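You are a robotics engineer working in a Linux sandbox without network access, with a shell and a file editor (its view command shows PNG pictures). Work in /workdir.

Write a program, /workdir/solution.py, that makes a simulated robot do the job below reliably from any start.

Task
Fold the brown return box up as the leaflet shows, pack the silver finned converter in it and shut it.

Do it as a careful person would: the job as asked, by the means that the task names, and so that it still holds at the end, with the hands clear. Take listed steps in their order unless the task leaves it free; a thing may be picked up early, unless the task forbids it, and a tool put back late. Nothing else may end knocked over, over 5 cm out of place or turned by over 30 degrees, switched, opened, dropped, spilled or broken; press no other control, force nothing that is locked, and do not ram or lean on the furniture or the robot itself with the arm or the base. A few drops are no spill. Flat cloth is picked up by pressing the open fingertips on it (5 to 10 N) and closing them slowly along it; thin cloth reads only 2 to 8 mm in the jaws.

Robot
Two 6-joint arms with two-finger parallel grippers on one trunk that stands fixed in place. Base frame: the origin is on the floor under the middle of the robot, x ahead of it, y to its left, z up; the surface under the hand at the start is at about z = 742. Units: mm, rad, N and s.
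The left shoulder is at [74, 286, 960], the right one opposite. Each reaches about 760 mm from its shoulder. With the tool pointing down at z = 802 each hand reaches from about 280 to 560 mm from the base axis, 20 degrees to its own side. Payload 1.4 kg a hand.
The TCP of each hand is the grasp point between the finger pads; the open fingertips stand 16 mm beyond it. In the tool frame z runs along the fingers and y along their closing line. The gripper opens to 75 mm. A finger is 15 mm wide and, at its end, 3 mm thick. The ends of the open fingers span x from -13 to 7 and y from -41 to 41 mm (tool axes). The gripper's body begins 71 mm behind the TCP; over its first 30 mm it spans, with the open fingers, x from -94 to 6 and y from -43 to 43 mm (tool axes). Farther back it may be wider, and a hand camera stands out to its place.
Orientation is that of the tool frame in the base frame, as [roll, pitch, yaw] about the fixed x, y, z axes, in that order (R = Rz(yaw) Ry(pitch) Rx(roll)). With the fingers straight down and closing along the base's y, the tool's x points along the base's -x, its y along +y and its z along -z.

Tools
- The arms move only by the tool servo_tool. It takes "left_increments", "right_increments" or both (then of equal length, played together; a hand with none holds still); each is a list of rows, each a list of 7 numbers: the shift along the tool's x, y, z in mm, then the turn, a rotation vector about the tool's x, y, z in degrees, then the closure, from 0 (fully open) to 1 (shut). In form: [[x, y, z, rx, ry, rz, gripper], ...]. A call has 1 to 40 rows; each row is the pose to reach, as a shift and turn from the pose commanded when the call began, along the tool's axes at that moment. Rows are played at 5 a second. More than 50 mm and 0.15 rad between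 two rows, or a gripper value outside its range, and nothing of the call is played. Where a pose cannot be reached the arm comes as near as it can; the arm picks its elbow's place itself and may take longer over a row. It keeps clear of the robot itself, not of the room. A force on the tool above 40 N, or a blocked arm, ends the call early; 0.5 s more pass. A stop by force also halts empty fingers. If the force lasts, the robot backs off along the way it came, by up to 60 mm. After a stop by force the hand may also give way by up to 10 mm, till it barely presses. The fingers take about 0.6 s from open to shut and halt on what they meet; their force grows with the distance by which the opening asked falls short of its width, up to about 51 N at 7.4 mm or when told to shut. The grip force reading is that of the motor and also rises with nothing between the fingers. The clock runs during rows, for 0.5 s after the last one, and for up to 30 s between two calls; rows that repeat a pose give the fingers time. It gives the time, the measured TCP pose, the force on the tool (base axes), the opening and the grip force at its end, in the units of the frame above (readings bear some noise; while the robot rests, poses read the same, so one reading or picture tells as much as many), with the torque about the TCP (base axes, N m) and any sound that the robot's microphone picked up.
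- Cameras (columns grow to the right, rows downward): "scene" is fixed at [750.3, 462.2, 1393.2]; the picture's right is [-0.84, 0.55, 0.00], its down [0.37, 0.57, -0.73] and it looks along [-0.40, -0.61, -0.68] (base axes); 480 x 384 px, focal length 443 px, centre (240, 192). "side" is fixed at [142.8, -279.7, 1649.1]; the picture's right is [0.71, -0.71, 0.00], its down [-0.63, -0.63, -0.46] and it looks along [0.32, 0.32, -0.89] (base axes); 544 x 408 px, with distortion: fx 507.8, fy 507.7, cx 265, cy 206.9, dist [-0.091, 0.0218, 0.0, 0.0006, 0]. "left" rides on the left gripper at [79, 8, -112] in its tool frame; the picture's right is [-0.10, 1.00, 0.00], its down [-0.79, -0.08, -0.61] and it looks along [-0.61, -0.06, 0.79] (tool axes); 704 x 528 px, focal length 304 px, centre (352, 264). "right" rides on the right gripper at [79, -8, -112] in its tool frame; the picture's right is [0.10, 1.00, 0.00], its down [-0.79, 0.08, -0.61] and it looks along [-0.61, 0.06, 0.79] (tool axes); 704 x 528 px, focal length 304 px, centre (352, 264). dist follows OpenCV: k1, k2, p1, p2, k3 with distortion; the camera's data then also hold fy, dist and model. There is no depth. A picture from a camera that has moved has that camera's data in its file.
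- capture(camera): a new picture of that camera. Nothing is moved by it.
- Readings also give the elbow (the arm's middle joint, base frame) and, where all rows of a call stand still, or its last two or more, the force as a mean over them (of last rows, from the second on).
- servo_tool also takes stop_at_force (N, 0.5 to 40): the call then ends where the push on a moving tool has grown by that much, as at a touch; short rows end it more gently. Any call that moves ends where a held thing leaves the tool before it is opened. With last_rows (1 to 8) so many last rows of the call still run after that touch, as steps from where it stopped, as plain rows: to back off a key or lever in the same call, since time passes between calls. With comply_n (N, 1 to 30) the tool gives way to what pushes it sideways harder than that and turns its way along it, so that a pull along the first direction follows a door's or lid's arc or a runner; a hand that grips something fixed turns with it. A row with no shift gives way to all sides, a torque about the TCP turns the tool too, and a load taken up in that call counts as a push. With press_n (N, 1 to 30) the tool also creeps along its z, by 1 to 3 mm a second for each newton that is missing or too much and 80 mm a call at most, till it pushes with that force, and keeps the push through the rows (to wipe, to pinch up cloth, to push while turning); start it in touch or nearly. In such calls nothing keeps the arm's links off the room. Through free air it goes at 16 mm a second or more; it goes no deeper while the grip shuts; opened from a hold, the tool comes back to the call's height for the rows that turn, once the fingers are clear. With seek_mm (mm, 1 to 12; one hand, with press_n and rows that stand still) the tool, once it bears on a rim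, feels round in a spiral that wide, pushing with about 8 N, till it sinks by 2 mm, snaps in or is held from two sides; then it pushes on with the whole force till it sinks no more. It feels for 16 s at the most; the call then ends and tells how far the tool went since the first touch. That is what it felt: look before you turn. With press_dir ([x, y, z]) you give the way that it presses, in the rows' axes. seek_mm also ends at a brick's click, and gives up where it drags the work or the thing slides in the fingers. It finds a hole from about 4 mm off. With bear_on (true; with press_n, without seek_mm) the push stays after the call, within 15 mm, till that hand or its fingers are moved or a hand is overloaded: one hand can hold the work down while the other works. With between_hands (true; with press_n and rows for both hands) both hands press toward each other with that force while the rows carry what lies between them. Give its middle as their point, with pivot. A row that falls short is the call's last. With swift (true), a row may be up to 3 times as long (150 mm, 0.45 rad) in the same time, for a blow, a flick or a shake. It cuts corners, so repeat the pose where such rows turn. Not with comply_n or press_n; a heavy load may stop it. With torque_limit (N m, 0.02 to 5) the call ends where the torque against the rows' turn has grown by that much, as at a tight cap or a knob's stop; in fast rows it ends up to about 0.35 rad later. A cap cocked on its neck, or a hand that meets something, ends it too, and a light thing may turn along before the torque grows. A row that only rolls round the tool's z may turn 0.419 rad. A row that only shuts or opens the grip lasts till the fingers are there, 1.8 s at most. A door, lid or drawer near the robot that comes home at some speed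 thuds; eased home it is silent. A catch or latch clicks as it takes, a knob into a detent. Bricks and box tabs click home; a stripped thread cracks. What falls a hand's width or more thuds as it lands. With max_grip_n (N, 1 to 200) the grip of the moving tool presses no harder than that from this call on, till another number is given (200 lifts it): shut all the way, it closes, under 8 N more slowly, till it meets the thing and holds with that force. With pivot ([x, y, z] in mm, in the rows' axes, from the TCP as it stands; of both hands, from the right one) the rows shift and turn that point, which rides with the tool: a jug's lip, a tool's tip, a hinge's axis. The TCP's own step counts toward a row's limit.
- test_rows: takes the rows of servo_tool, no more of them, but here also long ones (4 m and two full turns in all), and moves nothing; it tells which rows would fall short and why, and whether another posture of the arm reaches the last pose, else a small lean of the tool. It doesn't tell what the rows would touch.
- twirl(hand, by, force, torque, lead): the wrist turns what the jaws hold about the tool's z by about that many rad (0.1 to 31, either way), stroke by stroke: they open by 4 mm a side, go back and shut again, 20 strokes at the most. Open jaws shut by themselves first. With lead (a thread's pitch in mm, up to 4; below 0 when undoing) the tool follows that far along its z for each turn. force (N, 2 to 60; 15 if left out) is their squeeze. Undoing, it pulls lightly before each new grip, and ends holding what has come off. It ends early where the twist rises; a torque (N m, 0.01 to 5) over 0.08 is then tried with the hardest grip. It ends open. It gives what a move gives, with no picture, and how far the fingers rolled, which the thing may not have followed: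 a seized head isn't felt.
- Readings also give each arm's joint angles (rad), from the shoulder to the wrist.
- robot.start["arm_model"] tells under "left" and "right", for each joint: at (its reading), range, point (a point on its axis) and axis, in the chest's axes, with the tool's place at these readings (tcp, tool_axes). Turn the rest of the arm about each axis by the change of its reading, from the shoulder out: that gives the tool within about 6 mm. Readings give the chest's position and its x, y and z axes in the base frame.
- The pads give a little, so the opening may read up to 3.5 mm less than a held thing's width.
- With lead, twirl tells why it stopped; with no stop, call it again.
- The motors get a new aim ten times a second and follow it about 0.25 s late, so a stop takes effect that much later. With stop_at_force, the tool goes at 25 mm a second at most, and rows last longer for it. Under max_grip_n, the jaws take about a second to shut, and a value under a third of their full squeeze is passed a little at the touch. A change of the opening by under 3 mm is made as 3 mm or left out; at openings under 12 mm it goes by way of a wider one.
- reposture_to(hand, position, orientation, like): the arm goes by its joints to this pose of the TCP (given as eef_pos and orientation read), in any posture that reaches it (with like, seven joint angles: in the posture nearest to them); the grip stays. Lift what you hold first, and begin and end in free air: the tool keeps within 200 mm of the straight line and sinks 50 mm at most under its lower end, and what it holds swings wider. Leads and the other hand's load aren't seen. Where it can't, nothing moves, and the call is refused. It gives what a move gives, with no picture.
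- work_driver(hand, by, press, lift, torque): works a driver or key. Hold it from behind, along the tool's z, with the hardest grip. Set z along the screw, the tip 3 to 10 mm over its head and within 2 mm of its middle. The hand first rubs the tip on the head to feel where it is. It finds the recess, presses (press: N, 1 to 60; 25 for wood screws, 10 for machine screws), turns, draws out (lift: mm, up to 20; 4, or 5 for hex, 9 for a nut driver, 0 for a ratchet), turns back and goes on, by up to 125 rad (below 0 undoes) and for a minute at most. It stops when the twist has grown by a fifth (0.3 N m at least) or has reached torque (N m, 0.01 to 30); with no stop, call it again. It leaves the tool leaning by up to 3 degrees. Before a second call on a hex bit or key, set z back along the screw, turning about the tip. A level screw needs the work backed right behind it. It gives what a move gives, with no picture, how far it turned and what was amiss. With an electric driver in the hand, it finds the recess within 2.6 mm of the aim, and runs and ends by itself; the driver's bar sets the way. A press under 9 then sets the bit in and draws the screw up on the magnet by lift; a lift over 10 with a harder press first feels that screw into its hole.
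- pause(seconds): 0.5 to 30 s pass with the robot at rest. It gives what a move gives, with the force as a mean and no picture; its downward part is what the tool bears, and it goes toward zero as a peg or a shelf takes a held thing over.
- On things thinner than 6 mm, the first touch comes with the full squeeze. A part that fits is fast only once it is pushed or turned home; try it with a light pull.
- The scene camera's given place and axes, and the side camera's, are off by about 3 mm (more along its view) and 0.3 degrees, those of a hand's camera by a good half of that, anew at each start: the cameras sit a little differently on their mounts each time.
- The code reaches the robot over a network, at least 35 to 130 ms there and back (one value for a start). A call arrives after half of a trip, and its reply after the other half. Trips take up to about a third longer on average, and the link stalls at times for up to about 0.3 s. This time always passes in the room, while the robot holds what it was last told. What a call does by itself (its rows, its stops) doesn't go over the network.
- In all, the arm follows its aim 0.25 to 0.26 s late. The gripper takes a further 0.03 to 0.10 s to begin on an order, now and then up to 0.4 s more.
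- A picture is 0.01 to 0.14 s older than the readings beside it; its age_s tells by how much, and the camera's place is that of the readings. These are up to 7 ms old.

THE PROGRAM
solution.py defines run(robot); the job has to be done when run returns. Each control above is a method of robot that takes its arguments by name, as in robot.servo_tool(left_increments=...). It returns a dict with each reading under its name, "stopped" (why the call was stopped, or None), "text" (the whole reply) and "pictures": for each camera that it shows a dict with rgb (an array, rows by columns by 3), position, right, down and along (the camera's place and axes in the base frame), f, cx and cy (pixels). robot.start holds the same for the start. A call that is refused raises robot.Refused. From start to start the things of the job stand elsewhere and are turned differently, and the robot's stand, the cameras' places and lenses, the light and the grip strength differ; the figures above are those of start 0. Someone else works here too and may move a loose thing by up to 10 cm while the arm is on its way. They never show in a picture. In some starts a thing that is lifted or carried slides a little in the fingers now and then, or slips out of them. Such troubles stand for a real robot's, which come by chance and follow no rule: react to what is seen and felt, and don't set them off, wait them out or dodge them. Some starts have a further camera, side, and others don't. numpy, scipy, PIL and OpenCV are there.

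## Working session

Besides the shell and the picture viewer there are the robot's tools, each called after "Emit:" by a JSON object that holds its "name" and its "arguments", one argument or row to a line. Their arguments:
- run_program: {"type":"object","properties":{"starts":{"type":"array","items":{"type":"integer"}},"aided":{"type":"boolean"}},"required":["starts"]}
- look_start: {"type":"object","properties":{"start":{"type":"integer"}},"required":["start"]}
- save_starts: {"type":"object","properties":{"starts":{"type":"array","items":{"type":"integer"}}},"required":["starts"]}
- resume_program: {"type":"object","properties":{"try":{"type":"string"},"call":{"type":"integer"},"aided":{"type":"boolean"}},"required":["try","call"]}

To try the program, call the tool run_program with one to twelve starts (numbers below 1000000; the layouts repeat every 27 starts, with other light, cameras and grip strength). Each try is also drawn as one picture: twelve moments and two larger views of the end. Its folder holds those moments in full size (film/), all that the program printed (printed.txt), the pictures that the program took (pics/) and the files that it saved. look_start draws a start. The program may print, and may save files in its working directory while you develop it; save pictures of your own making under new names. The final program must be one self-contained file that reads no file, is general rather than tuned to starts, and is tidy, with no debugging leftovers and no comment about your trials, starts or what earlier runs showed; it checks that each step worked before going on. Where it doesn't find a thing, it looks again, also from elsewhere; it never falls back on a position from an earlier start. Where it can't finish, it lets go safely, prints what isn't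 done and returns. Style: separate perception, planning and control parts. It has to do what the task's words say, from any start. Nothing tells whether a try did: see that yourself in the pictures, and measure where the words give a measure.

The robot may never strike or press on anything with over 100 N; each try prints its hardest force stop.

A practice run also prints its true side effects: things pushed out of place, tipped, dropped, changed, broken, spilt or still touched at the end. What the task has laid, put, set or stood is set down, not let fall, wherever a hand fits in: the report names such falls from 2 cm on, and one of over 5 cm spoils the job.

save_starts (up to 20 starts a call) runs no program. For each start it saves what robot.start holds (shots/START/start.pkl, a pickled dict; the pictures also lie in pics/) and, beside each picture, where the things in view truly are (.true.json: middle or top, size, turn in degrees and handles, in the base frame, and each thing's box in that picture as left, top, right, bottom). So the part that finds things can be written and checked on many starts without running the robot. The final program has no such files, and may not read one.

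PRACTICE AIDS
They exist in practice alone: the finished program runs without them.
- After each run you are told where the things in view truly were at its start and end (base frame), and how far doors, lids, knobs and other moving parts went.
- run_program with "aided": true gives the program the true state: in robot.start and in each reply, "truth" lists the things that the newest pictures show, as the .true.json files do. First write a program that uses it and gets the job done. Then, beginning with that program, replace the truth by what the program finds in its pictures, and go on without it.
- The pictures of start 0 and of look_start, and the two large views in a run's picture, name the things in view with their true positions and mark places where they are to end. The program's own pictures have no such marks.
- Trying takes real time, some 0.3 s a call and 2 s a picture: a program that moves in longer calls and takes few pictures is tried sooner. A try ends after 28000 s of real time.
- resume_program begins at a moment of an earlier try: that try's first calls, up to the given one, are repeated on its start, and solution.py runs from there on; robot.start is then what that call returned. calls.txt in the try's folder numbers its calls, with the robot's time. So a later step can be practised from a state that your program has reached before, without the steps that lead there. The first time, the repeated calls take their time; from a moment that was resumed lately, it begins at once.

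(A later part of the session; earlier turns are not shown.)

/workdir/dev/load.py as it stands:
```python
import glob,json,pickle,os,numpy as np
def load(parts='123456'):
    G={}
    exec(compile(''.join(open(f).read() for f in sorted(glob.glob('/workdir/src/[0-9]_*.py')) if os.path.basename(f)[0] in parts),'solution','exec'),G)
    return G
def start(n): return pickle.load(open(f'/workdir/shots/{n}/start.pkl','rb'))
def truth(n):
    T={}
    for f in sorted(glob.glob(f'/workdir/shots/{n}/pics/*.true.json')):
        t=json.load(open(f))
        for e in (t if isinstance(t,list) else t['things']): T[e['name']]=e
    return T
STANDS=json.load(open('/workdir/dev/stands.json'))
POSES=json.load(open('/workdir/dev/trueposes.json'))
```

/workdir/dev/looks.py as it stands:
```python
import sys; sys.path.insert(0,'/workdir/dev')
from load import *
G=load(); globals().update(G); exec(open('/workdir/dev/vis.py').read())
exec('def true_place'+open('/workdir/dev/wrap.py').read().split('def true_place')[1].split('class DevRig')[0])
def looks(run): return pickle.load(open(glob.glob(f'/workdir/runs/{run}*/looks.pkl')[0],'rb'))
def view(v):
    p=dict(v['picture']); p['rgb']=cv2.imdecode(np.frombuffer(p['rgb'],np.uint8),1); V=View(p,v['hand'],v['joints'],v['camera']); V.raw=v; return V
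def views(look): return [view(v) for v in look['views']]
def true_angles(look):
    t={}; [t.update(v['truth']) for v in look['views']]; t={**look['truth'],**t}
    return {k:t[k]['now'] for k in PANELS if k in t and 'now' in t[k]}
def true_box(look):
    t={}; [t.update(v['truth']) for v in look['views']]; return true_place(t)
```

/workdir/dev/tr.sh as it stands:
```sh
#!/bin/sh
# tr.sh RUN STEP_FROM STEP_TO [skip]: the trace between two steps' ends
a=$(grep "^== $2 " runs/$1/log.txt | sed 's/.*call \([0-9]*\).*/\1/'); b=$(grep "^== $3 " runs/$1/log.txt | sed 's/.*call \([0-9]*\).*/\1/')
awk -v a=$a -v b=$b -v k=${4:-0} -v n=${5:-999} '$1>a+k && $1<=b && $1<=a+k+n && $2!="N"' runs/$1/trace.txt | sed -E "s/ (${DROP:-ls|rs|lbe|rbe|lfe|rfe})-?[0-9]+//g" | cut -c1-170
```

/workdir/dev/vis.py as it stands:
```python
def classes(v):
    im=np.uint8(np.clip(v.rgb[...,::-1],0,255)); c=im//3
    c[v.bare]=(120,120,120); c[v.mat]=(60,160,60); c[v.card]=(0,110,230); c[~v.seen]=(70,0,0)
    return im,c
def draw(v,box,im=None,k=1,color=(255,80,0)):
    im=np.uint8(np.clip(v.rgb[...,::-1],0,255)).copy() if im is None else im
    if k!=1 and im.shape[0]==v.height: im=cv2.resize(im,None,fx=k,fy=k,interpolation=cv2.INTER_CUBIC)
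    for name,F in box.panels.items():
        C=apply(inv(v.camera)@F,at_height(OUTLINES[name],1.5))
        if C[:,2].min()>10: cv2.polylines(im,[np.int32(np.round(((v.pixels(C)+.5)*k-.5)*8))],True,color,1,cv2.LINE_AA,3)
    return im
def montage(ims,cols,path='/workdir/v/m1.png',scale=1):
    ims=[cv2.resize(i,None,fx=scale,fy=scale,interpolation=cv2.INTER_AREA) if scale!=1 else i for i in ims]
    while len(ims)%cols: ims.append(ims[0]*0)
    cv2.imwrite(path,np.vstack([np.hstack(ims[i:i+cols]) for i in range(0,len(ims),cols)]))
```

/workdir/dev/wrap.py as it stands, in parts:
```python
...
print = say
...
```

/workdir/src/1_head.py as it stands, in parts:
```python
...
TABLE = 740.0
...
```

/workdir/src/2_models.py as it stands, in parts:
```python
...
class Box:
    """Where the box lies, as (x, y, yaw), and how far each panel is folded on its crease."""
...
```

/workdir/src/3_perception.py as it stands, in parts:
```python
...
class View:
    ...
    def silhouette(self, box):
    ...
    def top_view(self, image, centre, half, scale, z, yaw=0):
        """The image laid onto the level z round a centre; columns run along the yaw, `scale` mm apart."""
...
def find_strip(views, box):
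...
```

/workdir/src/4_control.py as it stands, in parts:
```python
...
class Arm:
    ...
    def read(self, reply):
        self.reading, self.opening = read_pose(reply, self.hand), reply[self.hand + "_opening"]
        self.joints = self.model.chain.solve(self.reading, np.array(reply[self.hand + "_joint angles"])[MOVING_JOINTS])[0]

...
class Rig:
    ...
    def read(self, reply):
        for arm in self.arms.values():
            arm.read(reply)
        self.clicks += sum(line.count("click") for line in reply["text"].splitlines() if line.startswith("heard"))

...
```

Emit:
{"name": "run_program", "arguments": {
  "starts": [126,128,129,130,131,132,118,149],
  "aided": true
}}

```text
start 126: the program did not end by itself; ended at 154 s after 96 calls; force stops 0; side effects: none; picture: runs/078_start126/film.png
truly, at the start (base frame, mm): brown return box middle [364.0, 99.0, 741.0], turned -109.0 degrees; silver finned converter middle [499.0, -83.0, 752.0], turned 5.0 degrees; brown return box inside top [366.0, 98.0, 743.0], turned -109.0 degrees; grey finger guard middle [329.0, -435.0, 746.0], turned -92.0 degrees; blue charger middle [454.0, -385.0, 795.0], turned -90.0 degrees; new fan middle [445.0, -560.0, 754.0], turned -86.0 degrees; white dust filter middle [329.0, -335.0, 747.0], turned -87.0 degrees; brown return box left front ear middle [332.0, 217.0, 741.0], turned to -0.0 degrees (shut 90.0, open 0.0); brown return box left side middle [398.0, 194.0, 741.0], turned to 0.0 degrees (shut 90.0, open 0.0); brown return box wall top middle [279.0, 129.0, 741.0], turned to -0.0 degrees (shut 90.0, open 0.0); brown return box front wall middle [300.0, 122.0, 741.0], turned to -0.0 degrees (shut 90.0, open 0.0); brown return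 box inner wall middle [258.0, 136.0, 741.0], turned to -0.0 degrees (shut 90.0, open 0.0); brown return box left back ear middle [461.0, 171.0, 741.0], turned to 0.0 degrees (shut 90.0, open 0.0); burnt fan middle [329.0, -230.0, 754.0], turned -96.0 degrees; brown return box back wall middle [429.0, 76.0, 741.0], turned to 0.0 degrees (shut 90.0, open 0.0); brown return box right front ear middle [266.0, 27.0, 741.0], turned to -0.0 degrees (shut 90.0, open 0.0)
truly, at the end (base frame, mm): brown return box middle [364.0, 99.0, 741.0], turned -109.0 degrees; silver finned converter middle [499.0, -83.0, 752.0], turned 5.0 degrees; brown return box inside top [366.0, 98.0, 743.0], turned -109.0 degrees; brown return box left front ear middle [332.0, 217.0, 741.0], turned to -0.0 degrees (shut 90.0, open 0.0); brown return box right side middle [331.0, 4.0, 741.0], turned to 0.0 degrees (shut 90.0, open 0.0); brown return box right back ear middle [394.0, -18.0, 741.0], turned to 0.0 degrees (shut 90.0, open 0.0); brown return box left side middle [398.0, 194.0, 741.0], turned to 0.0 degrees (shut 90.0, open 0.0); burnt fan middle [329.0, -230.0, 754.0], turned -96.0 degrees; brown return box right front ear middle [266.0, 27.0, 741.0], turned to -0.0 degrees (shut 90.0, open 0.0); brown return box right lid wing middle [460.0, -31.0, 741.0], turned to 0.0 degrees (shut 90.0, open 0.0); brown return box wall top middle [279.0, 129.0, 741.0], turned to -0.0 degrees (shut 90.0, open 0.0); brown return box front wall middle [300.0, 122.0, 741.0], turned to -0.0 degrees (shut 90.0, open 0.0); brown return box inner wall middle [258.0, 136.0, 741.0], turned to -0.0 degrees (shut 90.0, open 0.0); brown return box left back ear middle [461.0, 171.0, 741.0], turned to 0.0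 degrees (shut 90.0, open 0.0); tray middle [460.0, -210.0, 754.0], turned -90.0 degrees; brown return box back wall middle [429.0, 76.0, 741.0], turned to 0.0 degrees (shut 90.0, open 0.0)
truly, parts that move: brown return box left front ear turns from 90 (shut) to 0 (open) degrees: -0 at the start, -0 to -0 on the way, -0 at the end; brown return box left side turns from 90 (shut) to 0 (open) degrees: 0 at the start, 0 to 0 on the way, 0 at the end; brown return box wall top turns from 90 (shut) to 0 (open) degrees: -0 at the start, -0 to -0 on the way, -0 at the end; brown return box front wall turns from 90 (shut) to 0 (open) degrees: -0 at the start, -0 to -0 on the way, -0 at the end; brown return box inner wall turns from 90 (shut) to 0 (open) degrees: -0 at the start, -0 to -0 on the way, -0 at the end; brown return box left back ear turns from 90 (shut) to 0 (open) degrees: 0 at the start, 0 to 0 on the way, 0 at the end; brown return box back wall turns from 90 (shut) to 0 (open) degrees: 0 at the start, 0 to 0 on the way, 0 at the end; brown return box right front ear turns from 90 (shut) to 0 (open) degrees: -0 at the start, -0 to -0 on the way, -0 at the end

start 128: the program ran to its end; ended at 1173 s after 524 calls; force stops 0; side effects: none; picture: runs/078_start128/film.png
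truly, at the start (base frame, mm): brown return box middle [334.0, 124.0, 741.0], turned -128.0 degrees; silver finned converter middle [241.0, -81.0, 752.0], turned 21.0 degrees; brown return box inside top [336.0, 123.0, 743.0], turned -128.0 degrees; brown return box right back ear middle [326.0, 3.0, 741.0], turned to 0.0 degrees (shut 90.0, open 0.0); brown return box right side middle [272.0, 45.0, 741.0], turned to 0.0 degrees (shut 90.0, open 0.0); brown return box right lid wing middle [384.0, -29.0, 741.0], turned to 0.0 degrees (shut 90.0, open 0.0); brown return box right front ear middle [218.0, 87.0, 741.0], turned to -0.0 degrees (shut 90.0, open 0.0); brown return box left front ear middle [341.0, 246.0, 741.0], turned to -0.0 degrees (shut 90.0, open 0.0); brown return box wall top middle [263.0, 180.0, 741.0], turned to -0.0 degrees (shut 90.0, open 0.0); brown return box inner wall middle [245.0, 193.0, 741.0], turned to 0.0 degrees (shut 90.0, open 0.0); brown return box front wall middle [280.0, 166.0, 741.0], turned to -0.0 degrees (shut 90.0, open 0.0); brown return box back wall middle [388.0, 82.0, 741.0], turned to 0.0 degrees (shut 90.0, open 0.0); brown return box left side middle [396.0, 203.0, 741.0], turned to 0.0 degrees (shut 90.0, open 0.0); brown return box lid middle [438.0, 43.0, 741.0], turned to 0.0 degrees (shut 90.0, open 0.0); burnt fan middle [229.0, -229.0, 754.0], turned -96.0 degrees; tray middle [360.0, -210.0, 754.0], turned -90.0 degrees
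truly, at the end (base frame, mm): brown return box middle [335.0, 50.0, 741.0], turned 9.0 degrees; silver finned converter middle [500.0, -104.0, 752.0], turned 0.0 degrees; brown return box inside top [335.0, 52.0, 743.0], turned 9.0 degrees; brown return box lid flap middle [304.0, 238.0, 742.0], turned to 0.2 degrees (shut 90.0, open 0.0); brown return box lid middle [314.0, 180.0, 742.0], turned to -0.1 degrees (shut 90.0, open 0.0); brown return box wall top middle [342.0, 5.0, 780.0], turned to 86.7 degrees (shut 90.0, open 0.0); brown return box left front ear middle [285.0, -4.0, 760.0], turned to 89.5 degrees (shut 90.0, open 0.0); tray middle [360.0, -210.0, 754.0], turned -90.0 degrees; brown return box left lid wing middle [224.0, 167.0, 742.0], turned to 0.4 degrees (shut 90.0, open 0.0); brown return box front wall middle [343.0, 2.0, 761.0], turned to 89.2 degrees (shut 90.0, open 0.0); burnt fan middle [229.0, -229.0, 754.0], turned -96.0 degrees; brown return box inner wall middle [342.0, 9.0, 761.0], turned to 92.2 degrees (shut 90.0, open 0.0); brown return box right lid wing middle [402.0, 197.0, 742.0], turned to 0.2 degrees (shut 90.0, open 0.0); brown return box back wall middle [324.0, 118.0, 742.0], turned to 0.1 degrees (shut 90.0, open 0.0); brown return box left back ear middle [269.0, 84.0, 760.0], turned to 94.4 degrees (shut 90.0, open 0.0); brown return box right back ear middle [387.0, 103.0, 760.0], turned to 94.9 degrees (shut 90.0, open 0.0)
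truly, parts that move: brown return box right back ear turns from 90 (shut) to 0 (open) degrees: 0 at the start, -129.3 to 172.1 on the way, 94.9 at the end; brown return box right side turns from 90 (shut) to 0 (open) degrees: 0 at the start, 0 to 134.7 on the way, 89.9 at the end; brown return box right lid wing turns from 90 (shut) to 0 (open) degrees: 0 at the start, 0 to 0.3 on the way, 0.2 at the end; brown return box right front ear turns from 90 (shut) to 0 (open) degrees: -0 at the start, -1 to 159.3 on the way, 89.5 at the end; brown return box left front ear turns from 90 (shut) to 0 (open) degrees: -0 at the start, -2.7 to 159.5 on the way, 89.5 at the end; brown return box wall top turns from 90 (shut) to 0 (open) degrees: -0 at the start, -0 to 98.2 on the way, 86.7 at the end; brown return box inner wall turns from 90 (shut) to 0 (open) degrees: 0 at the start, 0 to 110.2 on the way, 92.2 at the end; brown return box front wall turns from 90 (shut) to 0 (open) degrees: -0 at the start, -0 to 94.8 on the way, 89.2 at the end
Trying to raise the back wall: the left hand was kept from its path.
Trying to raise the back wall: the left hand was kept from its path.
Trying to raise the back wall: the left hand was kept from its path.
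Trying to raise the back wall: the left hand was kept from its path.
== 19 raise the back wall: FAILED, attempts 3, call 524, t 1173

start 129: the program ran to its end; ended at 1372 s after 544 calls; force stops 0; side effects: none; picture: runs/078_start129/film.png
truly, at the start (base frame, mm): brown return box middle [267.0, 137.0, 741.0], turned -93.0 degrees; silver finned converter middle [333.0, -30.0, 752.0], turned 165.0 degrees; brown return box inside top [269.0, 137.0, 743.0], turned -93.0 degrees; brown return box right side middle [261.0, 36.0, 741.0], turned to 0.0 degrees (shut 90.0, open 0.0); brown return box right back ear middle [328.0, 33.0, 741.0], turned to 0.0 degrees (shut 90.0, open 0.0); brown return box right front ear middle [192.0, 41.0, 741.0], turned to 0.0 degrees (shut 90.0, open 0.0); brown return box right lid wing middle [395.0, 39.0, 741.0], turned to 0.0 degrees (shut 90.0, open 0.0); burnt fan middle [229.0, -179.0, 754.0], turned -96.0 degrees; brown return box left side middle [273.0, 237.0, 741.0], turned to 0.0 degrees (shut 90.0, open 0.0); tray middle [360.0, -160.0, 754.0], turned -90.0 degrees; brown return box left back ear middle [340.0, 233.0, 741.0], turned to 0.0 degrees (shut 90.0, open 0.0); brown return box left front ear middle [204.0, 241.0, 741.0], turned to 0.0 degrees (shut 90.0, open 0.0); brown return box back wall middle [335.0, 133.0, 741.0], turned to 0.0 degrees (shut 90.0, open 0.0); brown return box front wall middle [199.0, 141.0, 741.0], turned to -0.0 degrees (shut 90.0, open 0.0); brown return box wall top middle [176.0, 142.0, 741.0], turned to -0.0 degrees (shut 90.0, open 0.0); brown return box left lid wing middle [406.0, 219.0, 741.0], turned to 0.0 degrees (shut 90.0, open 0.0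)
truly, at the end (base frame, mm): brown return box middle [363.0, 75.0, 741.0], turned -1.0 degrees; silver finned converter middle [347.0, 73.0, 755.0], turned 179.0 degrees; brown return box inside top [363.0, 77.0, 743.0], turned -1.0 degrees; brown return box wall top middle [363.0, 29.0, 779.0], turned to 94.3 degrees (shut 90.0, open 0.0); tray middle [360.0, -160.0, 754.0], turned -90.0 degrees; brown return box front wall middle [362.0, 26.0, 761.0], turned to 89.2 degrees (shut 90.0, open 0.0); brown return box left front ear middle [304.0, 30.0, 760.0], turned to 89.5 degrees (shut 90.0, open 0.0); brown return box inner wall middle [363.0, 33.0, 760.0], turned to 84.6 degrees (shut 90.0, open 0.0); brown return box lid flap middle [363.0, 38.0, 763.0], turned to 85.0 degrees (shut 90.0, open 0.0); brown return box left back ear middle [304.0, 122.0, 760.0], turned to 89.2 degrees (shut 90.0, open 0.0); brown return box back wall middle [364.0, 126.0, 761.0], turned to 86.8 degrees (shut 90.0, open 0.0); brown return box right front ear middle [421.0, 29.0, 760.0], turned to 89.5 degrees (shut 90.0, open 0.0); burnt fan middle [229.0, -179.0, 754.0], turned -96.0 degrees; brown return box lid middle [363.0, 82.0, 779.0], turned to 94.1 degrees (shut 90.0, open 0.0); brown return box left lid wing middle [288.0, 82.0, 765.0], turned to 95.6 degrees (shut 90.0, open 0.0); brown return box right back ear middle [424.0, 120.0, 760.0], turned to 89.2 degrees (shut 90.0, open 0.0)
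truly, parts that move: brown return box right side turns from 90 (shut) to 0 (open) degrees: 0 at the start, -0.1 to 135.3 on the way, 89.6 at the end; brown return box right back ear turns from 90 (shut) to 0 (open) degrees: 0 at the start, -128.8 to 172.1 on the way, 89.2 at the end; brown return box right front ear turns from 90 (shut) to 0 (open) degrees: 0 at the start, -2 to 159 on the way, 89.5 at the end; brown return box right lid wing turns from 90 (shut) to 0 (open) degrees: 0 at the start, 0 to 172 on the way, 94.6 at the end; brown return box left side turns from 90 (shut) to 0 (open) degrees: 0 at the start, 0 to 136.1 on the way, 89.8 at the end; brown return box left back ear turns from 90 (shut) to 0 (open) degrees: 0 at the start, -105.9 to 172.1 on the way, 89.2 at the end; brown return box left front ear turns from 90 (shut) to 0 (open) degrees: 0 at the start, -3.3 to 159 on the way, 89.5 at the end; brown return box back wall turns from 90 (shut) to 0 (open) degrees: 0 at the start, -11.3 to 90.9 on the way, 86.8 at the end
== 27 shut the lid: ok, attempts 1, call 544, t 1371

start 130: the program ran to its end; ended at 1283 s after 527 calls; force stops 0; side effects: none; picture: runs/078_start130/film.png
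truly, at the start (base frame, mm): brown return box middle [327.0, 199.0, 741.0], turned -94.0 degrees; silver finned converter middle [462.0, -30.0, 752.0], turned -116.0 degrees; brown return box inside top [329.0, 199.0, 743.0], turned -94.0 degrees; blue charger middle [355.0, -335.0, 795.0], turned -90.0 degrees; brown return box left side middle [334.0, 300.0, 741.0], turned to 0.0 degrees (shut 90.0, open 0.0); brown return box left front ear middle [265.0, 304.0, 741.0], turned to -0.0 degrees (shut 90.0, open 0.0); brown return box left back ear middle [401.0, 295.0, 741.0], turned to 0.0 degrees (shut 90.0, open 0.0); grey finger guard middle [230.0, -385.0, 746.0], turned -92.0 degrees; brown return box front wall middle [259.0, 204.0, 741.0], turned to -0.0 degrees (shut 90.0, open 0.0); white dust filter middle [230.0, -285.0, 747.0], turned -87.0 degrees; brown return box wall top middle [237.0, 205.0, 741.0], turned to -0.0 degrees (shut 90.0, open 0.0); new fan middle [345.0, -509.0, 754.0], turned -86.0 degrees; black test lead middle [344.0, 473.0, 744.0]; brown return box back wall middle [395.0, 195.0, 741.0], turned to 0.0 degrees (shut 90.0, open 0.0); brown return box inner wall middle [215.0, 207.0, 741.0], turned to 0.0 degrees (shut 90.0, open 0.0); brown return box left lid wing middle [466.0, 281.0, 741.0], turned to 0.0 degrees (shut 90.0, open 0.0)
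truly, at the end (base frame, mm): brown return box middle [365.0, 67.0, 741.0], turned -4.0 degrees; silver finned converter middle [349.0, 66.0, 755.0], turned 178.0 degrees; brown return box inside top [365.0, 69.0, 743.0], turned -4.0 degrees; brown return box wall top middle [362.0, 22.0, 779.0], turned to 94.4 degrees (shut 90.0, open 0.0); tray middle [360.0, -160.0, 754.0], turned -90.0 degrees; brown return box front wall middle [362.0, 18.0, 761.0], turned to 89.2 degrees (shut 90.0, open 0.0); brown return box lid flap middle [363.0, 30.0, 764.0], turned to 85.7 degrees (shut 90.0, open 0.0); brown return box inner wall middle [362.0, 25.0, 760.0], turned to 84.5 degrees (shut 90.0, open 0.0); brown return box left front ear middle [304.0, 25.0, 760.0], turned to 89.5 degrees (shut 90.0, open 0.0); brown return box left back ear middle [308.0, 117.0, 760.0], turned to 89.7 degrees (shut 90.0, open 0.0); brown return box back wall middle [368.0, 118.0, 761.0], turned to 86.7 degrees (shut 90.0, open 0.0); burnt fan middle [229.0, -179.0, 754.0], turned -96.0 degrees; brown return box right front ear middle [420.0, 18.0, 760.0], turned to 89.5 degrees (shut 90.0, open 0.0); brown return box lid middle [366.0, 75.0, 779.0], turned to 93.4 degrees (shut 90.0, open 0.0); brown return box left lid wing middle [290.0, 77.0, 766.0], turned to 95.6 degrees (shut 90.0, open 0.0); brown return box right back ear middle [428.0, 109.0, 760.0], turned to 89.7 degrees (shut 90.0, open 0.0)
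truly, parts that move: brown return box left side turns from 90 (shut) to 0 (open) degrees: 0 at the start, 0 to 135.7 on the way, 90.2 at the end; brown return box left front ear turns from 90 (shut) to 0 (open) degrees: -0 at the start, -2.6 to 159 on the way, 89.5 at the end; brown return box left back ear turns from 90 (shut) to 0 (open) degrees: 0 at the start, -110.4 to 172.1 on the way, 89.7 at the end; brown return box front wall turns from 90 (shut) to 0 (open) degrees: -0 at the start, -0 to 92.8 on the way, 89.2 at the end; brown return box wall top turns from 90 (shut) to 0 (open) degrees: -0 at the start, -0 to 98.5 on the way, 94.4 at the end; brown return box back wall turns from 90 (shut) to 0 (open) degrees: 0 at the start, -12.5 to 90.9 on the way, 86.7 at the end; brown return box inner wall turns from 90 (shut) to 0 (open) degrees: 0 at the start, 0 to 110.9 on the way, 84.5 at the end; brown return box left lid wing turns from 90 (shut) to 0 (open) degrees: 0 at the start, 0 to 172 on the way, 95.6 at the end
== 27 shut the lid: ok, attempts 1, call 527, t 1282

start 131: the program ran to its end; ended at 1178 s after 502 calls; force stops 0; side effects: none; picture: runs/078_start131/film.png
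truly, at the start (base frame, mm): brown return box middle [329.0, 137.0, 741.0], turned -87.0 degrees; silver finned converter middle [463.0, -36.0, 752.0], turned 143.0 degrees; brown return box inside top [330.0, 137.0, 743.0], turned -87.0 degrees; brown return box left side middle [323.0, 238.0, 741.0], turned to 0.0 degrees (shut 90.0, open 0.0); brown return box left front ear middle [254.0, 234.0, 741.0], turned to 0.0 degrees (shut 90.0, open 0.0); grey finger guard middle [280.0, -385.0, 746.0], turned -92.0 degrees; brown return box left back ear middle [391.0, 241.0, 741.0], turned to 0.0 degrees (shut 90.0, open 0.0); blue charger middle [405.0, -335.0, 795.0], turned -90.0 degrees; brown return box front wall middle [260.0, 134.0, 741.0], turned to -0.0 degrees (shut 90.0, open 0.0); brown return box wall top middle [238.0, 132.0, 741.0], turned to -0.0 degrees (shut 90.0, open 0.0); brown return box back wall middle [397.0, 140.0, 741.0], turned to 0.0 degrees (shut 90.0, open 0.0); new fan middle [395.0, -509.0, 754.0], turned -86.0 degrees; brown return box inner wall middle [216.0, 131.0, 741.0], turned to -0.0 degrees (shut 90.0, open 0.0); brown return box left lid wing middle [457.0, 234.0, 741.0], turned to 0.0 degrees (shut 90.0, open 0.0); white dust filter middle [280.0, -285.0, 747.0], turned -87.0 degrees; brown return box lid middle [460.0, 144.0, 741.0], turned to 0.0 degrees (shut 90.0, open 0.0)
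truly, at the end (base frame, mm): brown return box middle [375.0, 72.0, 741.0], turned -12.0 degrees; silver finned converter middle [362.0, 73.0, 755.0], turned 168.0 degrees; brown return box inside top [375.0, 74.0, 743.0], turned -12.0 degrees; brown return box wall top middle [366.0, 27.0, 779.0], turned to 94.3 degrees (shut 90.0, open 0.0); burnt fan middle [279.0, -179.0, 754.0], turned -96.0 degrees; tray middle [410.0, -160.0, 754.0], turned -90.0 degrees; brown return box front wall middle [365.0, 24.0, 761.0], turned to 89.2 degrees (shut 90.0, open 0.0); brown return box left back ear middle [326.0, 130.0, 760.0], turned to 89.5 degrees (shut 90.0, open 0.0); brown return box lid flap middle [367.0, 35.0, 765.0], turned to 86.0 degrees (shut 90.0, open 0.0); brown return box inner wall middle [366.0, 31.0, 760.0], turned to 84.6 degrees (shut 90.0, open 0.0); brown return box back wall middle [385.0, 121.0, 761.0], turned to 86.7 degrees (shut 90.0, open 0.0); brown return box right front ear middle [423.0, 15.0, 760.0], turned to 89.5 degrees (shut 90.0, open 0.0); brown return box left front ear middle [309.0, 39.0, 760.0], turned to 89.5 degrees (shut 90.0, open 0.0); brown return box lid middle [377.0, 79.0, 779.0], turned to 93.1 degrees (shut 90.0, open 0.0); brown return box left lid wing middle [302.0, 93.0, 766.0], turned to 94.5 degrees (shut 90.0, open 0.0); brown return box left side middle [295.0, 89.0, 761.0], turned to 90.1 degrees (shut 90.0, open 0.0)
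truly, parts that move: brown return box left side turns from 90 (shut) to 0 (open) degrees: 0 at the start, 0 to 136.5 on the way, 90.1 at the end; brown return box left front ear turns from 90 (shut) to 0 (open) degrees: 0 at the start, -4.3 to 159.1 on the way, 89.5 at the end; brown return box left back ear turns from 90 (shut) to 0 (open) degrees: 0 at the start, -104.9 to 172.1 on the way, 89.5 at the end; brown return box front wall turns from 90 (shut) to 0 (open) degrees: -0 at the start, -0 to 92.9 on the way, 89.2 at the end; brown return box wall top turns from 90 (shut) to 0 (open) degrees: -0 at the start, -0.1 to 98.8 on the way, 94.3 at the end; brown return box back wall turns from 90 (shut) to 0 (open) degrees: 0 at the start, -10.3 to 90.9 on the way, 86.7 at the end; brown return box inner wall turns from 90 (shut) to 0 (open) degrees: -0 at the start, -0 to 109.3 on the way, 84.6 at the end; brown return box left lid wing turns from 90 (shut) to 0 (open) degrees: 0 at the start, 0 to 172 on the way, 94.5 at the end
== 27 shut the lid: ok, attempts 1, call 502, t 1177

start 132: the program ran to its end; ended at 1326 s after 566 calls; force stops 0; side effects: none; picture: runs/078_start132/film.png
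truly, at the start (base frame, mm): brown return box middle [335.0, 163.0, 741.0], turned -60.0 degrees; silver finned converter middle [403.0, -53.0, 752.0], turned -163.0 degrees; brown return box inside top [337.0, 164.0, 743.0], turned -60.0 degrees; grey finger guard middle [279.0, -385.0, 746.0], turned -92.0 degrees; blue charger middle [404.0, -335.0, 795.0], turned -90.0 degrees; white dust filter middle [279.0, -285.0, 747.0], turned -87.0 degrees; new fan middle [395.0, -510.0, 754.0], turned -86.0 degrees; brown return box left side middle [285.0, 251.0, 741.0], turned to 0.0 degrees (shut 90.0, open 0.0); brown return box left back ear middle [344.0, 284.0, 741.0], turned to 0.0 degrees (shut 90.0, open 0.0); brown return box left front ear middle [225.0, 216.0, 741.0], turned to -0.0 degrees (shut 90.0, open 0.0); brown return box left lid wing middle [406.0, 308.0, 741.0], turned to 0.0 degrees (shut 90.0, open 0.0); brown return box back wall middle [394.0, 198.0, 741.0], turned to 0.0 degrees (shut 90.0, open 0.0); burnt fan middle [279.0, -180.0, 754.0], turned -96.0 degrees; brown return box front wall middle [276.0, 129.0, 741.0], turned to -0.0 degrees (shut 90.0, open 0.0); brown return box wall top middle [257.0, 118.0, 741.0], turned to -0.0 degrees (shut 90.0, open 0.0); brown return box lid middle [449.0, 229.0, 741.0], turned to 0.0 degrees (shut 90.0, open 0.0)
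truly, at the end (base frame, mm): brown return box middle [385.0, 72.0, 741.0], turned -11.0 degrees; silver finned converter middle [372.0, 74.0, 755.0], turned 168.0 degrees; brown return box inside top [385.0, 73.0, 743.0], turned -11.0 degrees; brown return box wall top middle [376.0, 27.0, 779.0], turned to 90.5 degrees (shut 90.0, open 0.0); tray middle [410.0, -160.0, 754.0], turned -90.0 degrees; burnt fan middle [279.0, -180.0, 754.0], turned -96.0 degrees; brown return box front wall middle [375.0, 23.0, 761.0], turned to 89.2 degrees (shut 90.0, open 0.0); brown return box left back ear middle [335.0, 128.0, 760.0], turned to 89.5 degrees (shut 90.0, open 0.0); brown return box lid flap middle [377.0, 35.0, 765.0], turned to 85.8 degrees (shut 90.0, open 0.0); brown return box inner wall middle [376.0, 30.0, 761.0], turned to 88.4 degrees (shut 90.0, open 0.0); brown return box back wall middle [394.0, 121.0, 761.0], turned to 86.7 degrees (shut 90.0, open 0.0); brown return box left front ear middle [319.0, 38.0, 760.0], turned to 89.5 degrees (shut 90.0, open 0.0); brown return box right front ear middle [433.0, 15.0, 761.0], turned to 89.5 degrees (shut 90.0, open 0.0); brown return box lid middle [386.0, 79.0, 779.0], turned to 93.4 degrees (shut 90.0, open 0.0); brown return box left lid wing middle [311.0, 91.0, 766.0], turned to 94.8 degrees (shut 90.0, open 0.0); brown return box left side middle [305.0, 88.0, 761.0], turned to 89.8 degrees (shut 90.0, open 0.0)
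truly, parts that move: brown return box left side turns from 90 (shut) to 0 (open) degrees: 0 at the start, 0 to 135.2 on the way, 89.8 at the end; brown return box left back ear turns from 90 (shut) to 0 (open) degrees: 0 at the start, -101 to 172.1 on the way, 89.5 at the end; brown return box left front ear turns from 90 (shut) to 0 (open) degrees: -0 at the start, -1.8 to 159.2 on the way, 89.5 at the end; brown return box left lid wing turns from 90 (shut) to 0 (open) degrees: 0 at the start, 0 to 172 on the way, 94.8 at the end; brown return box back wall turns from 90 (shut) to 0 (open) degrees: 0 at the start, -3.5 to 90.9 on the way, 86.7 at the end; brown return box front wall turns from 90 (shut) to 0 (open) degrees: -0 at the start, -0 to 94.9 on the way, 89.2 at the end; brown return box wall top turns from 90 (shut) to 0 (open) degrees: -0 at the start, -0 to 92.7 on the way, 90.5 at the end; brown return box lid turns from 90 (shut) to 0 (open) degrees: 0 at the start, -1.6 to 93.4 on the way, 93.4 at the end
Trying to prop the right side on its back ear: a panel is out of reach.
Trying to prop the right side on its back ear: a panel is out of reach.
== 27 shut the lid: ok, attempts 1, call 566, t 1326

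start 118: the program ran to its end; ended at 1414 s after 619 calls; force stops 0; side effects: none; picture: runs/078_start118/film.png
truly, at the start (base frame, mm): brown return box middle [323.0, 94.0, 741.0], turned -99.0 degrees; silver finned converter middle [451.0, -68.0, 752.0], turned -3.0 degrees; brown return box inside top [324.0, 94.0, 743.0], turned -99.0 degrees; blue charger middle [355.0, -385.0, 795.0], turned -90.0 degrees; new fan middle [345.0, -559.0, 754.0], turned -86.0 degrees; grey finger guard middle [230.0, -435.0, 746.0], turned -92.0 degrees; brown return box front wall middle [255.0, 105.0, 741.0], turned to -0.0 degrees (shut 90.0, open 0.0); brown return box left side middle [339.0, 193.0, 741.0], turned to 0.0 degrees (shut 90.0, open 0.0); brown return box left front ear middle [271.0, 204.0, 741.0], turned to -0.0 degrees (shut 90.0, open 0.0); brown return box wall top middle [233.0, 109.0, 741.0], turned to -0.0 degrees (shut 90.0, open 0.0); brown return box inner wall middle [211.0, 113.0, 741.0], turned to 0.0 degrees (shut 90.0, open 0.0); white dust filter middle [230.0, -335.0, 747.0], turned -87.0 degrees; brown return box back wall middle [390.0, 83.0, 741.0], turned to 0.0 degrees (shut 90.0, open 0.0); brown return box left back ear middle [406.0, 182.0, 741.0], turned to 0.0 degrees (shut 90.0, open 0.0); brown return box right side middle [306.0, -5.0, 741.0], turned to 0.0 degrees (shut 90.0, open 0.0); brown return box right front ear middle [238.0, 6.0, 741.0], turned to -0.0 degrees (shut 90.0, open 0.0)
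truly, at the end (base frame, mm): brown return box middle [343.0, 45.0, 741.0], turned -2.0 degrees; silver finned converter middle [344.0, 42.0, 755.0], turned -2.0 degrees; brown return box inside top [343.0, 47.0, 743.0], turned -2.0 degrees; brown return box wall top middle [341.0, -1.0, 779.0], turned to 94.9 degrees (shut 90.0, open 0.0); brown return box front wall middle [341.0, -4.0, 761.0], turned to 89.2 degrees (shut 90.0, open 0.0); brown return box left front ear middle [284.0, 1.0, 760.0], turned to 89.5 degrees (shut 90.0, open 0.0); brown return box inner wall middle [342.0, 3.0, 760.0], turned to 84.0 degrees (shut 90.0, open 0.0); brown return box lid flap middle [342.0, 8.0, 761.0], turned to 83.8 degrees (shut 90.0, open 0.0); tray middle [360.0, -210.0, 754.0], turned -90.0 degrees; brown return box left back ear middle [285.0, 93.0, 760.0], turned to 89.3 degrees (shut 90.0, open 0.0); brown return box right front ear middle [400.0, -2.0, 760.0], turned to 89.5 degrees (shut 90.0, open 0.0); brown return box back wall middle [344.0, 96.0, 761.0], turned to 86.9 degrees (shut 90.0, open 0.0); burnt fan middle [229.0, -229.0, 754.0], turned -96.0 degrees; brown return box lid middle [343.0, 53.0, 778.0], turned to 95.5 degrees (shut 90.0, open 0.0); brown return box left side middle [262.0, 48.0, 761.0], turned to 90.5 degrees (shut 90.0, open 0.0); brown return box left lid wing middle [267.0, 53.0, 764.0], turned to 94.5 degrees (shut 90.0, open 0.0)
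truly, parts that move: brown return box front wall turns from 90 (shut) to 0 (open) degrees: -0 at the start, -0 to 93.1 on the way, 89.2 at the end; brown return box left side turns from 90 (shut) to 0 (open) degrees: 0 at the start, 0 to 135.8 on the way, 90.5 at the end; brown return box left front ear turns from 90 (shut) to 0 (open) degrees: -0 at the start, -3 to 158.8 on the way, 89.5 at the end; brown return box wall top turns from 90 (shut) to 0 (open) degrees: -0 at the start, -0 to 98.1 on the way, 94.9 at the end; brown return box inner wall turns from 90 (shut) to 0 (open) degrees: 0 at the start, 0 to 109.3 on the way, 84 at the end; brown return box back wall turns from 90 (shut) to 0 (open) degrees: 0 at the start, -11.2 to 90.9 on the way, 86.9 at the end; brown return box left back ear turns from 90 (shut) to 0 (open) degrees: 0 at the start, -100.4 to 172.1 on the way, 89.3 at the end; brown return box right side turns from 90 (shut) to 0 (open) degrees: 0 at the start, -0.1 to 136 on the way, 89.7 at the end
Trying to fold up the right side: stopped in row 9 (right hand): the arm was blocked (hand on something outside); the commanded pose is now the measur
Trying to fold up the right side: stopped in row 15 (right hand): the arm was blocked (hand on something outside); the commanded pose is now the measu
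Trying to fold up the right side: stopped in row 9 (right hand): the arm was blocked (hand on something outside); the commanded pose is now the measur
Trying to fold the left wing: the fingers missed the card.
== 27 shut the lid: ok, attempts 1, call 619, t 1412

start 149: the program ran to its end; ended at 1403 s after 614 calls; force stops 4, the hardest at 40 N; side effects: none; picture: runs/078_start149/film.png
truly, at the start (base frame, mm): brown return box middle [395.0, 137.0, 741.0], turned -62.0 degrees; silver finned converter middle [234.0, -39.0, 752.0], turned -4.0 degrees; brown return box inside top [397.0, 137.0, 743.0], turned -62.0 degrees; burnt fan middle [229.0, -180.0, 754.0], turned -96.0 degrees; brown return box right front ear middle [381.0, 15.0, 741.0], turned to -0.0 degrees (shut 90.0, open 0.0); tray middle [360.0, -160.0, 754.0], turned -90.0 degrees; brown return box inner wall middle [296.0, 84.0, 741.0], turned to 0.0 degrees (shut 90.0, open 0.0); brown return box left side middle [348.0, 226.0, 741.0], turned to 0.0 degrees (shut 90.0, open 0.0); brown return box left back ear middle [408.0, 257.0, 741.0], turned to 0.0 degrees (shut 90.0, open 0.0); brown return box wall top middle [315.0, 94.0, 741.0], turned to -0.0 degrees (shut 90.0, open 0.0); brown return box left front ear middle [287.0, 193.0, 741.0], turned to -0.0 degrees (shut 90.0, open 0.0); brown return box front wall middle [335.0, 105.0, 741.0], turned to -0.0 degrees (shut 90.0, open 0.0); brown return box left lid wing middle [471.0, 279.0, 741.0], turned to 0.0 degrees (shut 90.0, open 0.0); brown return box right side middle [442.0, 48.0, 741.0], turned to 0.0 degrees (shut 90.0, open 0.0); brown return box back wall middle [456.0, 168.0, 741.0], turned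 to 0.0 degrees (shut 90.0, open 0.0); black test lead middle [345.0, 473.0, 744.0]
truly, at the end (base frame, mm): brown return box middle [373.0, 69.0, 741.0], turned -3.0 degrees; silver finned converter middle [368.0, 66.0, 755.0], turned -3.0 degrees; brown return box inside top [373.0, 71.0, 743.0], turned -3.0 degrees; brown return box wall top middle [370.0, 23.0, 779.0], turned to 94.8 degrees (shut 90.0, open 0.0); tray middle [360.0, -160.0, 754.0], turned -90.0 degrees; brown return box front wall middle [370.0, 20.0, 761.0], turned to 89.2 degrees (shut 90.0, open 0.0); brown return box left front ear middle [312.0, 27.0, 760.0], turned to 89.5 degrees (shut 90.0, open 0.0); brown return box inner wall middle [370.0, 27.0, 760.0], turned to 84.1 degrees (shut 90.0, open 0.0); brown return box lid flap middle [371.0, 32.0, 763.0], turned to 84.8 degrees (shut 90.0, open 0.0); brown return box left back ear middle [316.0, 119.0, 760.0], turned to 89.3 degrees (shut 90.0, open 0.0); brown return box back wall middle [376.0, 120.0, 761.0], turned to 86.8 degrees (shut 90.0, open 0.0); brown return box right front ear middle [428.0, 20.0, 760.0], turned to 89.5 degrees (shut 90.0, open 0.0); burnt fan middle [229.0, -180.0, 754.0], turned -96.0 degrees; brown return box lid middle [373.0, 76.0, 778.0], turned to 94.4 degrees (shut 90.0, open 0.0); brown return box left lid wing middle [297.0, 79.0, 765.0], turned to 94.8 degrees (shut 90.0, open 0.0); brown return box left side middle [291.0, 74.0, 761.0], turned to 90.1 degrees (shut 90.0, open 0.0)
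truly, parts that move: brown return box right front ear turns from 90 (shut) to 0 (open) degrees: -0 at the start, -1 to 159.4 on the way, 89.5 at the end; brown return box inner wall turns from 90 (shut) to 0 (open) degrees: 0 at the start, 0 to 109.3 on the way, 84.1 at the end; brown return box left side turns from 90 (shut) to 0 (open) degrees: 0 at the start, 0 to 135 on the way, 90.1 at the end; brown return box left back ear turns from 90 (shut) to 0 (open) degrees: 0 at the start, -100.8 to 172.1 on the way, 89.3 at the end; brown return box wall top turns from 90 (shut) to 0 (open) degrees: -0 at the start, -0 to 96.8 on the way, 94.8 at the end; brown return box left front ear turns from 90 (shut) to 0 (open) degrees: -0 at the start, -1.4 to 159.5 on the way, 89.5 at the end; brown return box front wall turns from 90 (shut) to 0 (open) degrees: -0 at the start, -0 to 93.6 on the way, 89.2 at the end; brown return box left lid wing turns from 90 (shut) to 0 (open) degrees: 0 at the start, 0 to 172 on the way, 94.8 at the end
Trying to roll the inner wall in and its tabs into their slots: stopped in row 6 (right hand): the force on the tool passed its limit at 40 N (the rea
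Drawing back the right hand: stopped in row 5 (right hand): the force on the tool passed its limit at 40 N (the readings are from after the stop); the
Drawing back the right hand: stopped in row 6 (right hand): the force on the tool passed its limit at 40 N (the readings are from after the stop); the
Drawing back the right hand: stopped in row 6 (right hand): the force on the tool passed its limit at 40 N (the readings are from after the stop); the
== 27 shut the lid: ok, attempts 1, call 614, t 1402
```

```bash
cd /workdir; ls runs/078_start126 runs/073_start84; cat runs/078_start126/printed.txt | tail; tail -3 runs/078_start126/calls.txt | cut -c1-200; tail -3 runs/078_start126/log.txt | cut -c1-200; tail -3 runs/073_start84/log.txt; tail -2 runs/073_start92/log.txt; free -m; cat /sys/fs/cgroup/memory.max /sys/fs/cgroup/memory.events /sys/fs/cgroup/memory.peak 2>/dev/null; df -h /workdir | tail -1
```

```text
runs/073_start84:
log.txt
pics
printed.txt
solution.py

runs/078_start126:
calls.txt
film
film.png
log.txt
pics
printed.txt
solution.py
94 153.7 s servo_tool
95 153.8 s capture
96 154.0 s capture
   call 14 left joints allow a turn about the tool's z of: [0.524, -3.491]
   call 52 right joints allow a turn about the tool's z of: [3.665, -0.524]
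   call 54 right joints allow a turn about the tool's z of: [3.665, -0.524]
   call 14 left joints allow a turn about the tool's z of: [0.698, -3.491]
   call 52 right joints allow a turn about the tool's z of: [4.014, -0.175]
   call 54 right joints allow a turn about the tool's z of: [0.698, -0.524]
   call 52 right joints allow a turn about the tool's z of: [4.014, -0.175]
   call 54 right joints allow a turn about the tool's z of: [3.316, -0.873]
               total        used        free      shared  buff/cache   available
Mem:            3984         381        3155          13         685        3603
Swap:              0           0           0
/dev/vda        252G  9.1G   73G  12% /
```

```bash
cd /workdir; grep -v "joints allow" runs/078_start128/log.txt | grep -A14 "^== 18" | cut -c1-330; grep strip runs/078_start128/log.txt; grep "^== 14" -B3 runs/078_start128/log.txt | cut -c1-200; dev/tr.sh 078_start128 18 19 0 22
```

```text
== 18 crease the right back ear: ok, attempts 1, call 429, t 997
  look 47 (call 435) [328.9, 56.2, 99.9] misfit 0.02 err [-7.1, -0.1, 0.6] wt 81/93 iw 98/86 bw 0/0 lid 0/-0 
  look 48 (call 440) [330.1, 55.9, 100.1] misfit 0.01 err [-6.1, -0.5, 0.7] wt 81/94 iw 98/87 bw 0/0 lid -1/-0 
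   call 443 left hand out of reach, approached as far as the arm can: row 2 (row 2: the arm would meet the robot's body; short by 3.0 mm and 0.0 rad)
Trying to raise the back wall: the left hand was kept from its path.
   call 447 left hand out of reach, approached as far as the arm can: row 7 (row 7: the arm would meet the robot's body; short by 12.0 mm and 0.0 rad)
  look 49 (call 455) [329.1, 54.7, 99.8] misfit 0.01 err [-6.9, -1.0, 0.4] wt 81/92 iw 98/87 bw 0/0 lid -0/-0 
  look 50 (call 457) [329.4, 54.7, 99.8] misfit 0.01 err [-6.6, -1.0, 0.4] wt 81/92 iw 98/87 bw 0/0 lid -0/-0 
  look 51 (call 462) [329.1, 53.5, 99.8] misfit 0.01 err [-6.7, -1.5, 0.6] wt 81/92 iw 98/89 bw 0/0 lid -0/-0 
   call 465 left hand out of reach, approached as far as the arm can: row 2 (row 2: the arm would meet the robot's body; short by 3.0 mm and 0.0 rad)
Trying to raise the back wall: the left hand was kept from its path.
   call 469 left hand out of reach, approached as far as the arm can: row 7 (row 7: the arm would meet the robot's body; short by 11.0 mm and 0.0 rad)
  look 52 (call 479) [328.3, 52.0, 99.8] misfit 0.01 err [-6.7, -1.3, 0.4] iw 98/89 bw 0/0 lid 0/0 
  look 53 (call 481) [328.3, 52.0, 99.8] misfit 0.01 err [-6.7, -1.3, 0.4] iw 98/89 bw 0/0 lid 0/0 
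  look 54 (call 486) [328.0, 50.2, 99.6] misfit 0.02 err [-6.8, -2.2, 0.2] bw 0/0 lid -0/-0 
  strip [144.3, 554.3, -149.7, 290.3] {'left': [-0.3, 0.2, 0.6, 1.0, -0.2, -0.5, -1.1, 2.0, 16.7], 'right': [0.5, -0.2, 0.9, 0.3, 1.0, -4.1, -3.6, 0.4, 19.8]}
  look 37 (call 380) [382.7, 67.1, 92.0] misfit 0.01 err [-6.9, -0.7, 0.2]  
  look 38 (call 383) [322.7, 60.2, 90.0] misfit 0.01 err [-7.1, -1.8, 0.0]  
  look 39 (call 384) [323.0, 60.2, 90.0] misfit 0.01 err [-6.8, -1.8, 0.0]  
== 14 draw the box within reach: ok, attempts 1, call 384, t 854
430 r aim (-30 5 40) is (-30 -2 43) open 0.0 F[0.9 1.5 -0.7] o[1.2 -0.5 -0.8] | [336.2, 56.4, 99.5] fw89 wt93 iw86
431 r aim (-30 5 40) is (-31 -1 43) open 0.0 F[1.2 0.3 -0.6] o[-0.3 -0.7 0.9] | [336.2, 56.4, 99.5] fw89 wt93 iw86
432 r aim (-72 12 105) is (-72 10 103) open 0.0 F[1.6 2.2 -3.8] o[1.4 -0.1 0.0] | [336.2, 56.4, 99.5] fw89 wt93 iw86
433 r aim (-156 64 165) is (-156 65 163) open 0.0 F[0.1 -0.1 -1.0] o[1.1 -0.4 0.4] | [336.0, 56.3, 99.4] fw89 wt93 iw86
436 r aim (-46 0 85) is (-46 -1 87) open 36.0 F[-3.3 -1.7 0.0] o[1.5 -0.3 -0.2] | [336.2, 56.4, 99.5] fw89 wt93 iw86
437 r aim (-46 0 52) is (-45 -1 55) open 36.0 F[0.3 0.0 0.9] o[1.2 0.5 0.6] | [336.2, 56.4, 99.5] fw89 wt93 iw86
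438 r aim (-46 0 14) is (-45 -2 18) open 36.0 F[0.2 0.6 -0.4] o[0.4 -1.1 -0.3] | [336.2, 56.4, 99.5] fw89 wt93 iw86
439 r aim (-46 0 14) is (-46 -1 16) open 9.0 F[0.6 -0.5 0.9] o[0.9 0.3 -1.0] | [336.2, 56.4, 99.5] fw90 wt94 iw87
441 r aim (-48 1 15) is (-48 1 16) open 9.0 F[1.2 1.2 0.9] o[1.4 -0.4 0.3] | [334.8, 56.2, 99.5] fw89 wt94 iw87
442 l aim (235 0 90) is (235 0 89) open 0.0 F[0.8 1.1 0.1] o[1.1 2.0 1.4] | [334.8, 56.2, 99.5] fw89 wt94 iw87
443 l aim (232 0 18) is (235 1 73) open 0.0 F[0.4 -0.7 1.3] o[1.0 1.6 -0.7] | [335.0, 56.2, 99.5] fw89 wt94 iw87
444 r aim (-45 1 14) is (-47 1 15) open 9.0 F[-2.2 -1.7 7.8] o[-0.2 -0.5 2.4] | [335.8, 55.0, 99.2] fw89 wt94 iw87
445 l aim (232 0 18) is (235 1 72) open 0.0 F[-1.3 0.2 1.1] o[-1.7 -1.5 8.4] | [335.8, 55.0, 99.2] fw89 wt94 iw87
446 l aim (232 0 18) is (235 1 72) open 0.0 F[-0.4 -0.1 1.1] o[-2.6 -2.0 8.2] | [335.8, 55.0, 99.2] fw89 wt94 iw87
447 l aim (263 21 105) is (264 22 115) open 0.0 F[0.8 -0.5 -0.8] o[-2.2 -3.2 8.2] | [335.8, 55.0, 99.2] fw89 wt94 iw87
448 r aim (-45 1 14) is (-45 1 17) open 9.0 F[3.7 2.9 -0.5] o[1.5 -0.8 -1.1] | [335.2, 56.2, 99.2] fw89 wt94 iw87
449 r aim (-45 1 14) is (-46 1 16) open 45.0 F[-0.8 -1.4 1.3] o[0.3 -1.1 -1.0] | [335.8, 55.8, 99.2] fw89 wt92 iw87
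450 r aim (-45 1 105) is (-47 2 99) open 45.0 F[-3.2 -3.6 -1.0] o[-0.3 -0.8 -1.6] | [335.8, 55.8, 99.2] fw89 wt92 iw87
451 r aim (-156 64 165) is (-156 64 164) open 0.0 F[1.9 0.9 0.6] o[0.5 -0.3 -0.7] | [335.9, 55.7, 99.1] fw89 wt92 iw87
```

```bash
cd /workdir; dmesg 2>/dev/null | grep -i -E "oom|killed" | tail -5; for d in runs/07[0348]_*; do s=${d##*start}; echo "$((s%27)) $(grep -h '  strip' $d/log.txt 2>/dev/null | cut -c8-40) $(grep -h 'look 1 (call' $d/log.txt 2>/dev/null| sed 's/.*err//')"; done | sort -n | awk 'NF>2' | paste - - ; cat > /tmp/s.py <<'E'
exec(open('/workdir/dev/looks.py').read())
out=[]
for run in ('078_start128','074_start127','074_start125'):
    L=looks(run)[0]; V=views(L); box=Box(*L['after'])
    half,scale=450,2; g=o=0; col=0; n=0
    for view in V:
        clear = view.seen & (cv2.dilate(view.silhouette(box), np.ones((9, 9))) == 0)
        g=g+view.top_view(view.mat & clear, box.place, half, scale, TABLE); o=o+view.top_view(~view.mat & clear, box.place, half, scale, TABLE)
        w=view.top_view(view.seen,box.place,half,scale,TABLE); n=n+w
        col=col+np.dstack([view.top_view(np.float32(view.rgb[...,k])*view.seen,box.place,half,scale,TABLE) for k in (2,1,0)])
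    im=np.uint8(np.clip(col/np.maximum(n,1)[...,None],0,255)); v=np.uint8(127+127*np.sign(g-.5*o)); v=np.dstack([v]*3)
    s=find_strip(V,box); print(run,s)
    for a in (im,v):
        p=lambda x,y:(int((x-box.place[0]+half)/scale),int((y-box.place[1]+half)/scale)); cv2.rectangle(a,p(s.front,s.right),p(s.back,s.left),(0,0,255),1)
    out.append(np.vstack([im,v]))
cv2.imwrite('/workdir/v/a.png',np.hstack(out))
E
python /tmp/s.py
```

```text
0  [193.1, 603.1, -243.5, 191.5] {'  [-9.0, 2.9, 1.1]  	1  [202.5, 692.5, -201.5, 238.5] {'  [3.3, -2.2, -0.7]  
2  [254.2, 664.2, -142.3, 297.7] {'  [1.8, 3.9, 0.8]  	3  [199.0, 649.0, -140.3, 299.7] {'  [-0.3, 5.1, 0.9]  
4  [155.5, 635.5, -104.4, 335.6] {'  [3.6, -6.1, -0.9]  	5  [241.0, 731.0, -143.6, 291.4] {'  [-8.5, 2.3, 0.4]  
6  [286.5, 726.5, -86.7, 348.3] {'l  [-12.8, 8.5, 1.0]  	7  [191.0, 631.0, -200.2, 239.8] {'  [-10.9, 0.5, 1.1]  
8  [145.4, 600.4, -151.8, 283.2] {'  [-4.3, -7.4, -0.5]  	9  [251.5, 711.5, -151.5, 288.5] {'  [-0.4, -2.4, -0.3]  
10  [143.5, 588.5, -153.3, 281.7] {'  [-5.9, -5.1, -1.4]  	10  [144.2, 584.2, -153.5, 286.5] {'  [-6.2, -5.3, -1.4]  
11  [190.6, 645.6, -194.5, 245.5] {'  [-8.2, 3.1, 0.5]  	12  [143.1, 593.1, -90.2, 344.8] {'l  [-10.5, 5.2, 1.1]  
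13  [140.9, 585.9, -149.6, 285.4] {'  [-8.2, -1.9, -0.5]  	14  [124.0, 594.0, -94.1, 340.9] {'l  [-24.5, 1.4, 0.3]  
14  [124.2, 594.2, -94.0, 341.0] {'l  [-24.2, 1.6, 0.6]  	14  [125.2, 595.2, -93.1, 346.9] {'l  [-23.2, 2.5, 0.6]  
15  [246.0, 681.0, -138.4, 296.6] {'  [-6.4, 4.0, 1.3]  	16  [187.6, 612.6, -145.6, 294.4] {'  [-13.5, 1.7, 0.5]  
17  [143.8, 603.8, -100.4, 334.6] {'  [-3.9, -6.2, -1.0]  	19  [144.4, 584.4, -150.0, 285.0] {'  [-5.7, -5.7, -0.9]  
20  [144.3, 554.3, -149.7, 290.3] {'  [-8.2, -1.9, -0.1]  	21  [162.7, 627.7, -104.3, 330.7] {'  [12.9, -8.6, -1.8]  
22  [145.6, 610.6, -100.7, 339.3] {'  [-4.3, -2.4, -1.1]  	23  [191.5, 656.5, -92.6, 342.4] {'l  [-10.3, 3.5, 0.5]  
24  [184.6, 634.6, -89.8, 345.2] {'l  [-19.0, 5.1, 0.9]  	25  [238.8, 653.8, -195.4, 244.6] {'  [-8.7, 2.7, 0.3]  
26  [140.2, 605.2, -49.3, 385.7] {'l  [-9.2, -2.0, -0.3]  	
078_start128 Strip(front=np.float64(144.3422192615788), back=np.float64(554.3422192615787), right=np.float64(-149.6766591022095), left=np.float64(290.3233408977905))Traceback (most recent call last):
  File "/tmp/s.py", line 4, in <module>
    L=looks(run)[0]; V=views(L); box=Box(*L['after'])
                       ~~~~~^^^
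  File "<string>", line 8, in views
TypeError: 'View' object is not callable
```

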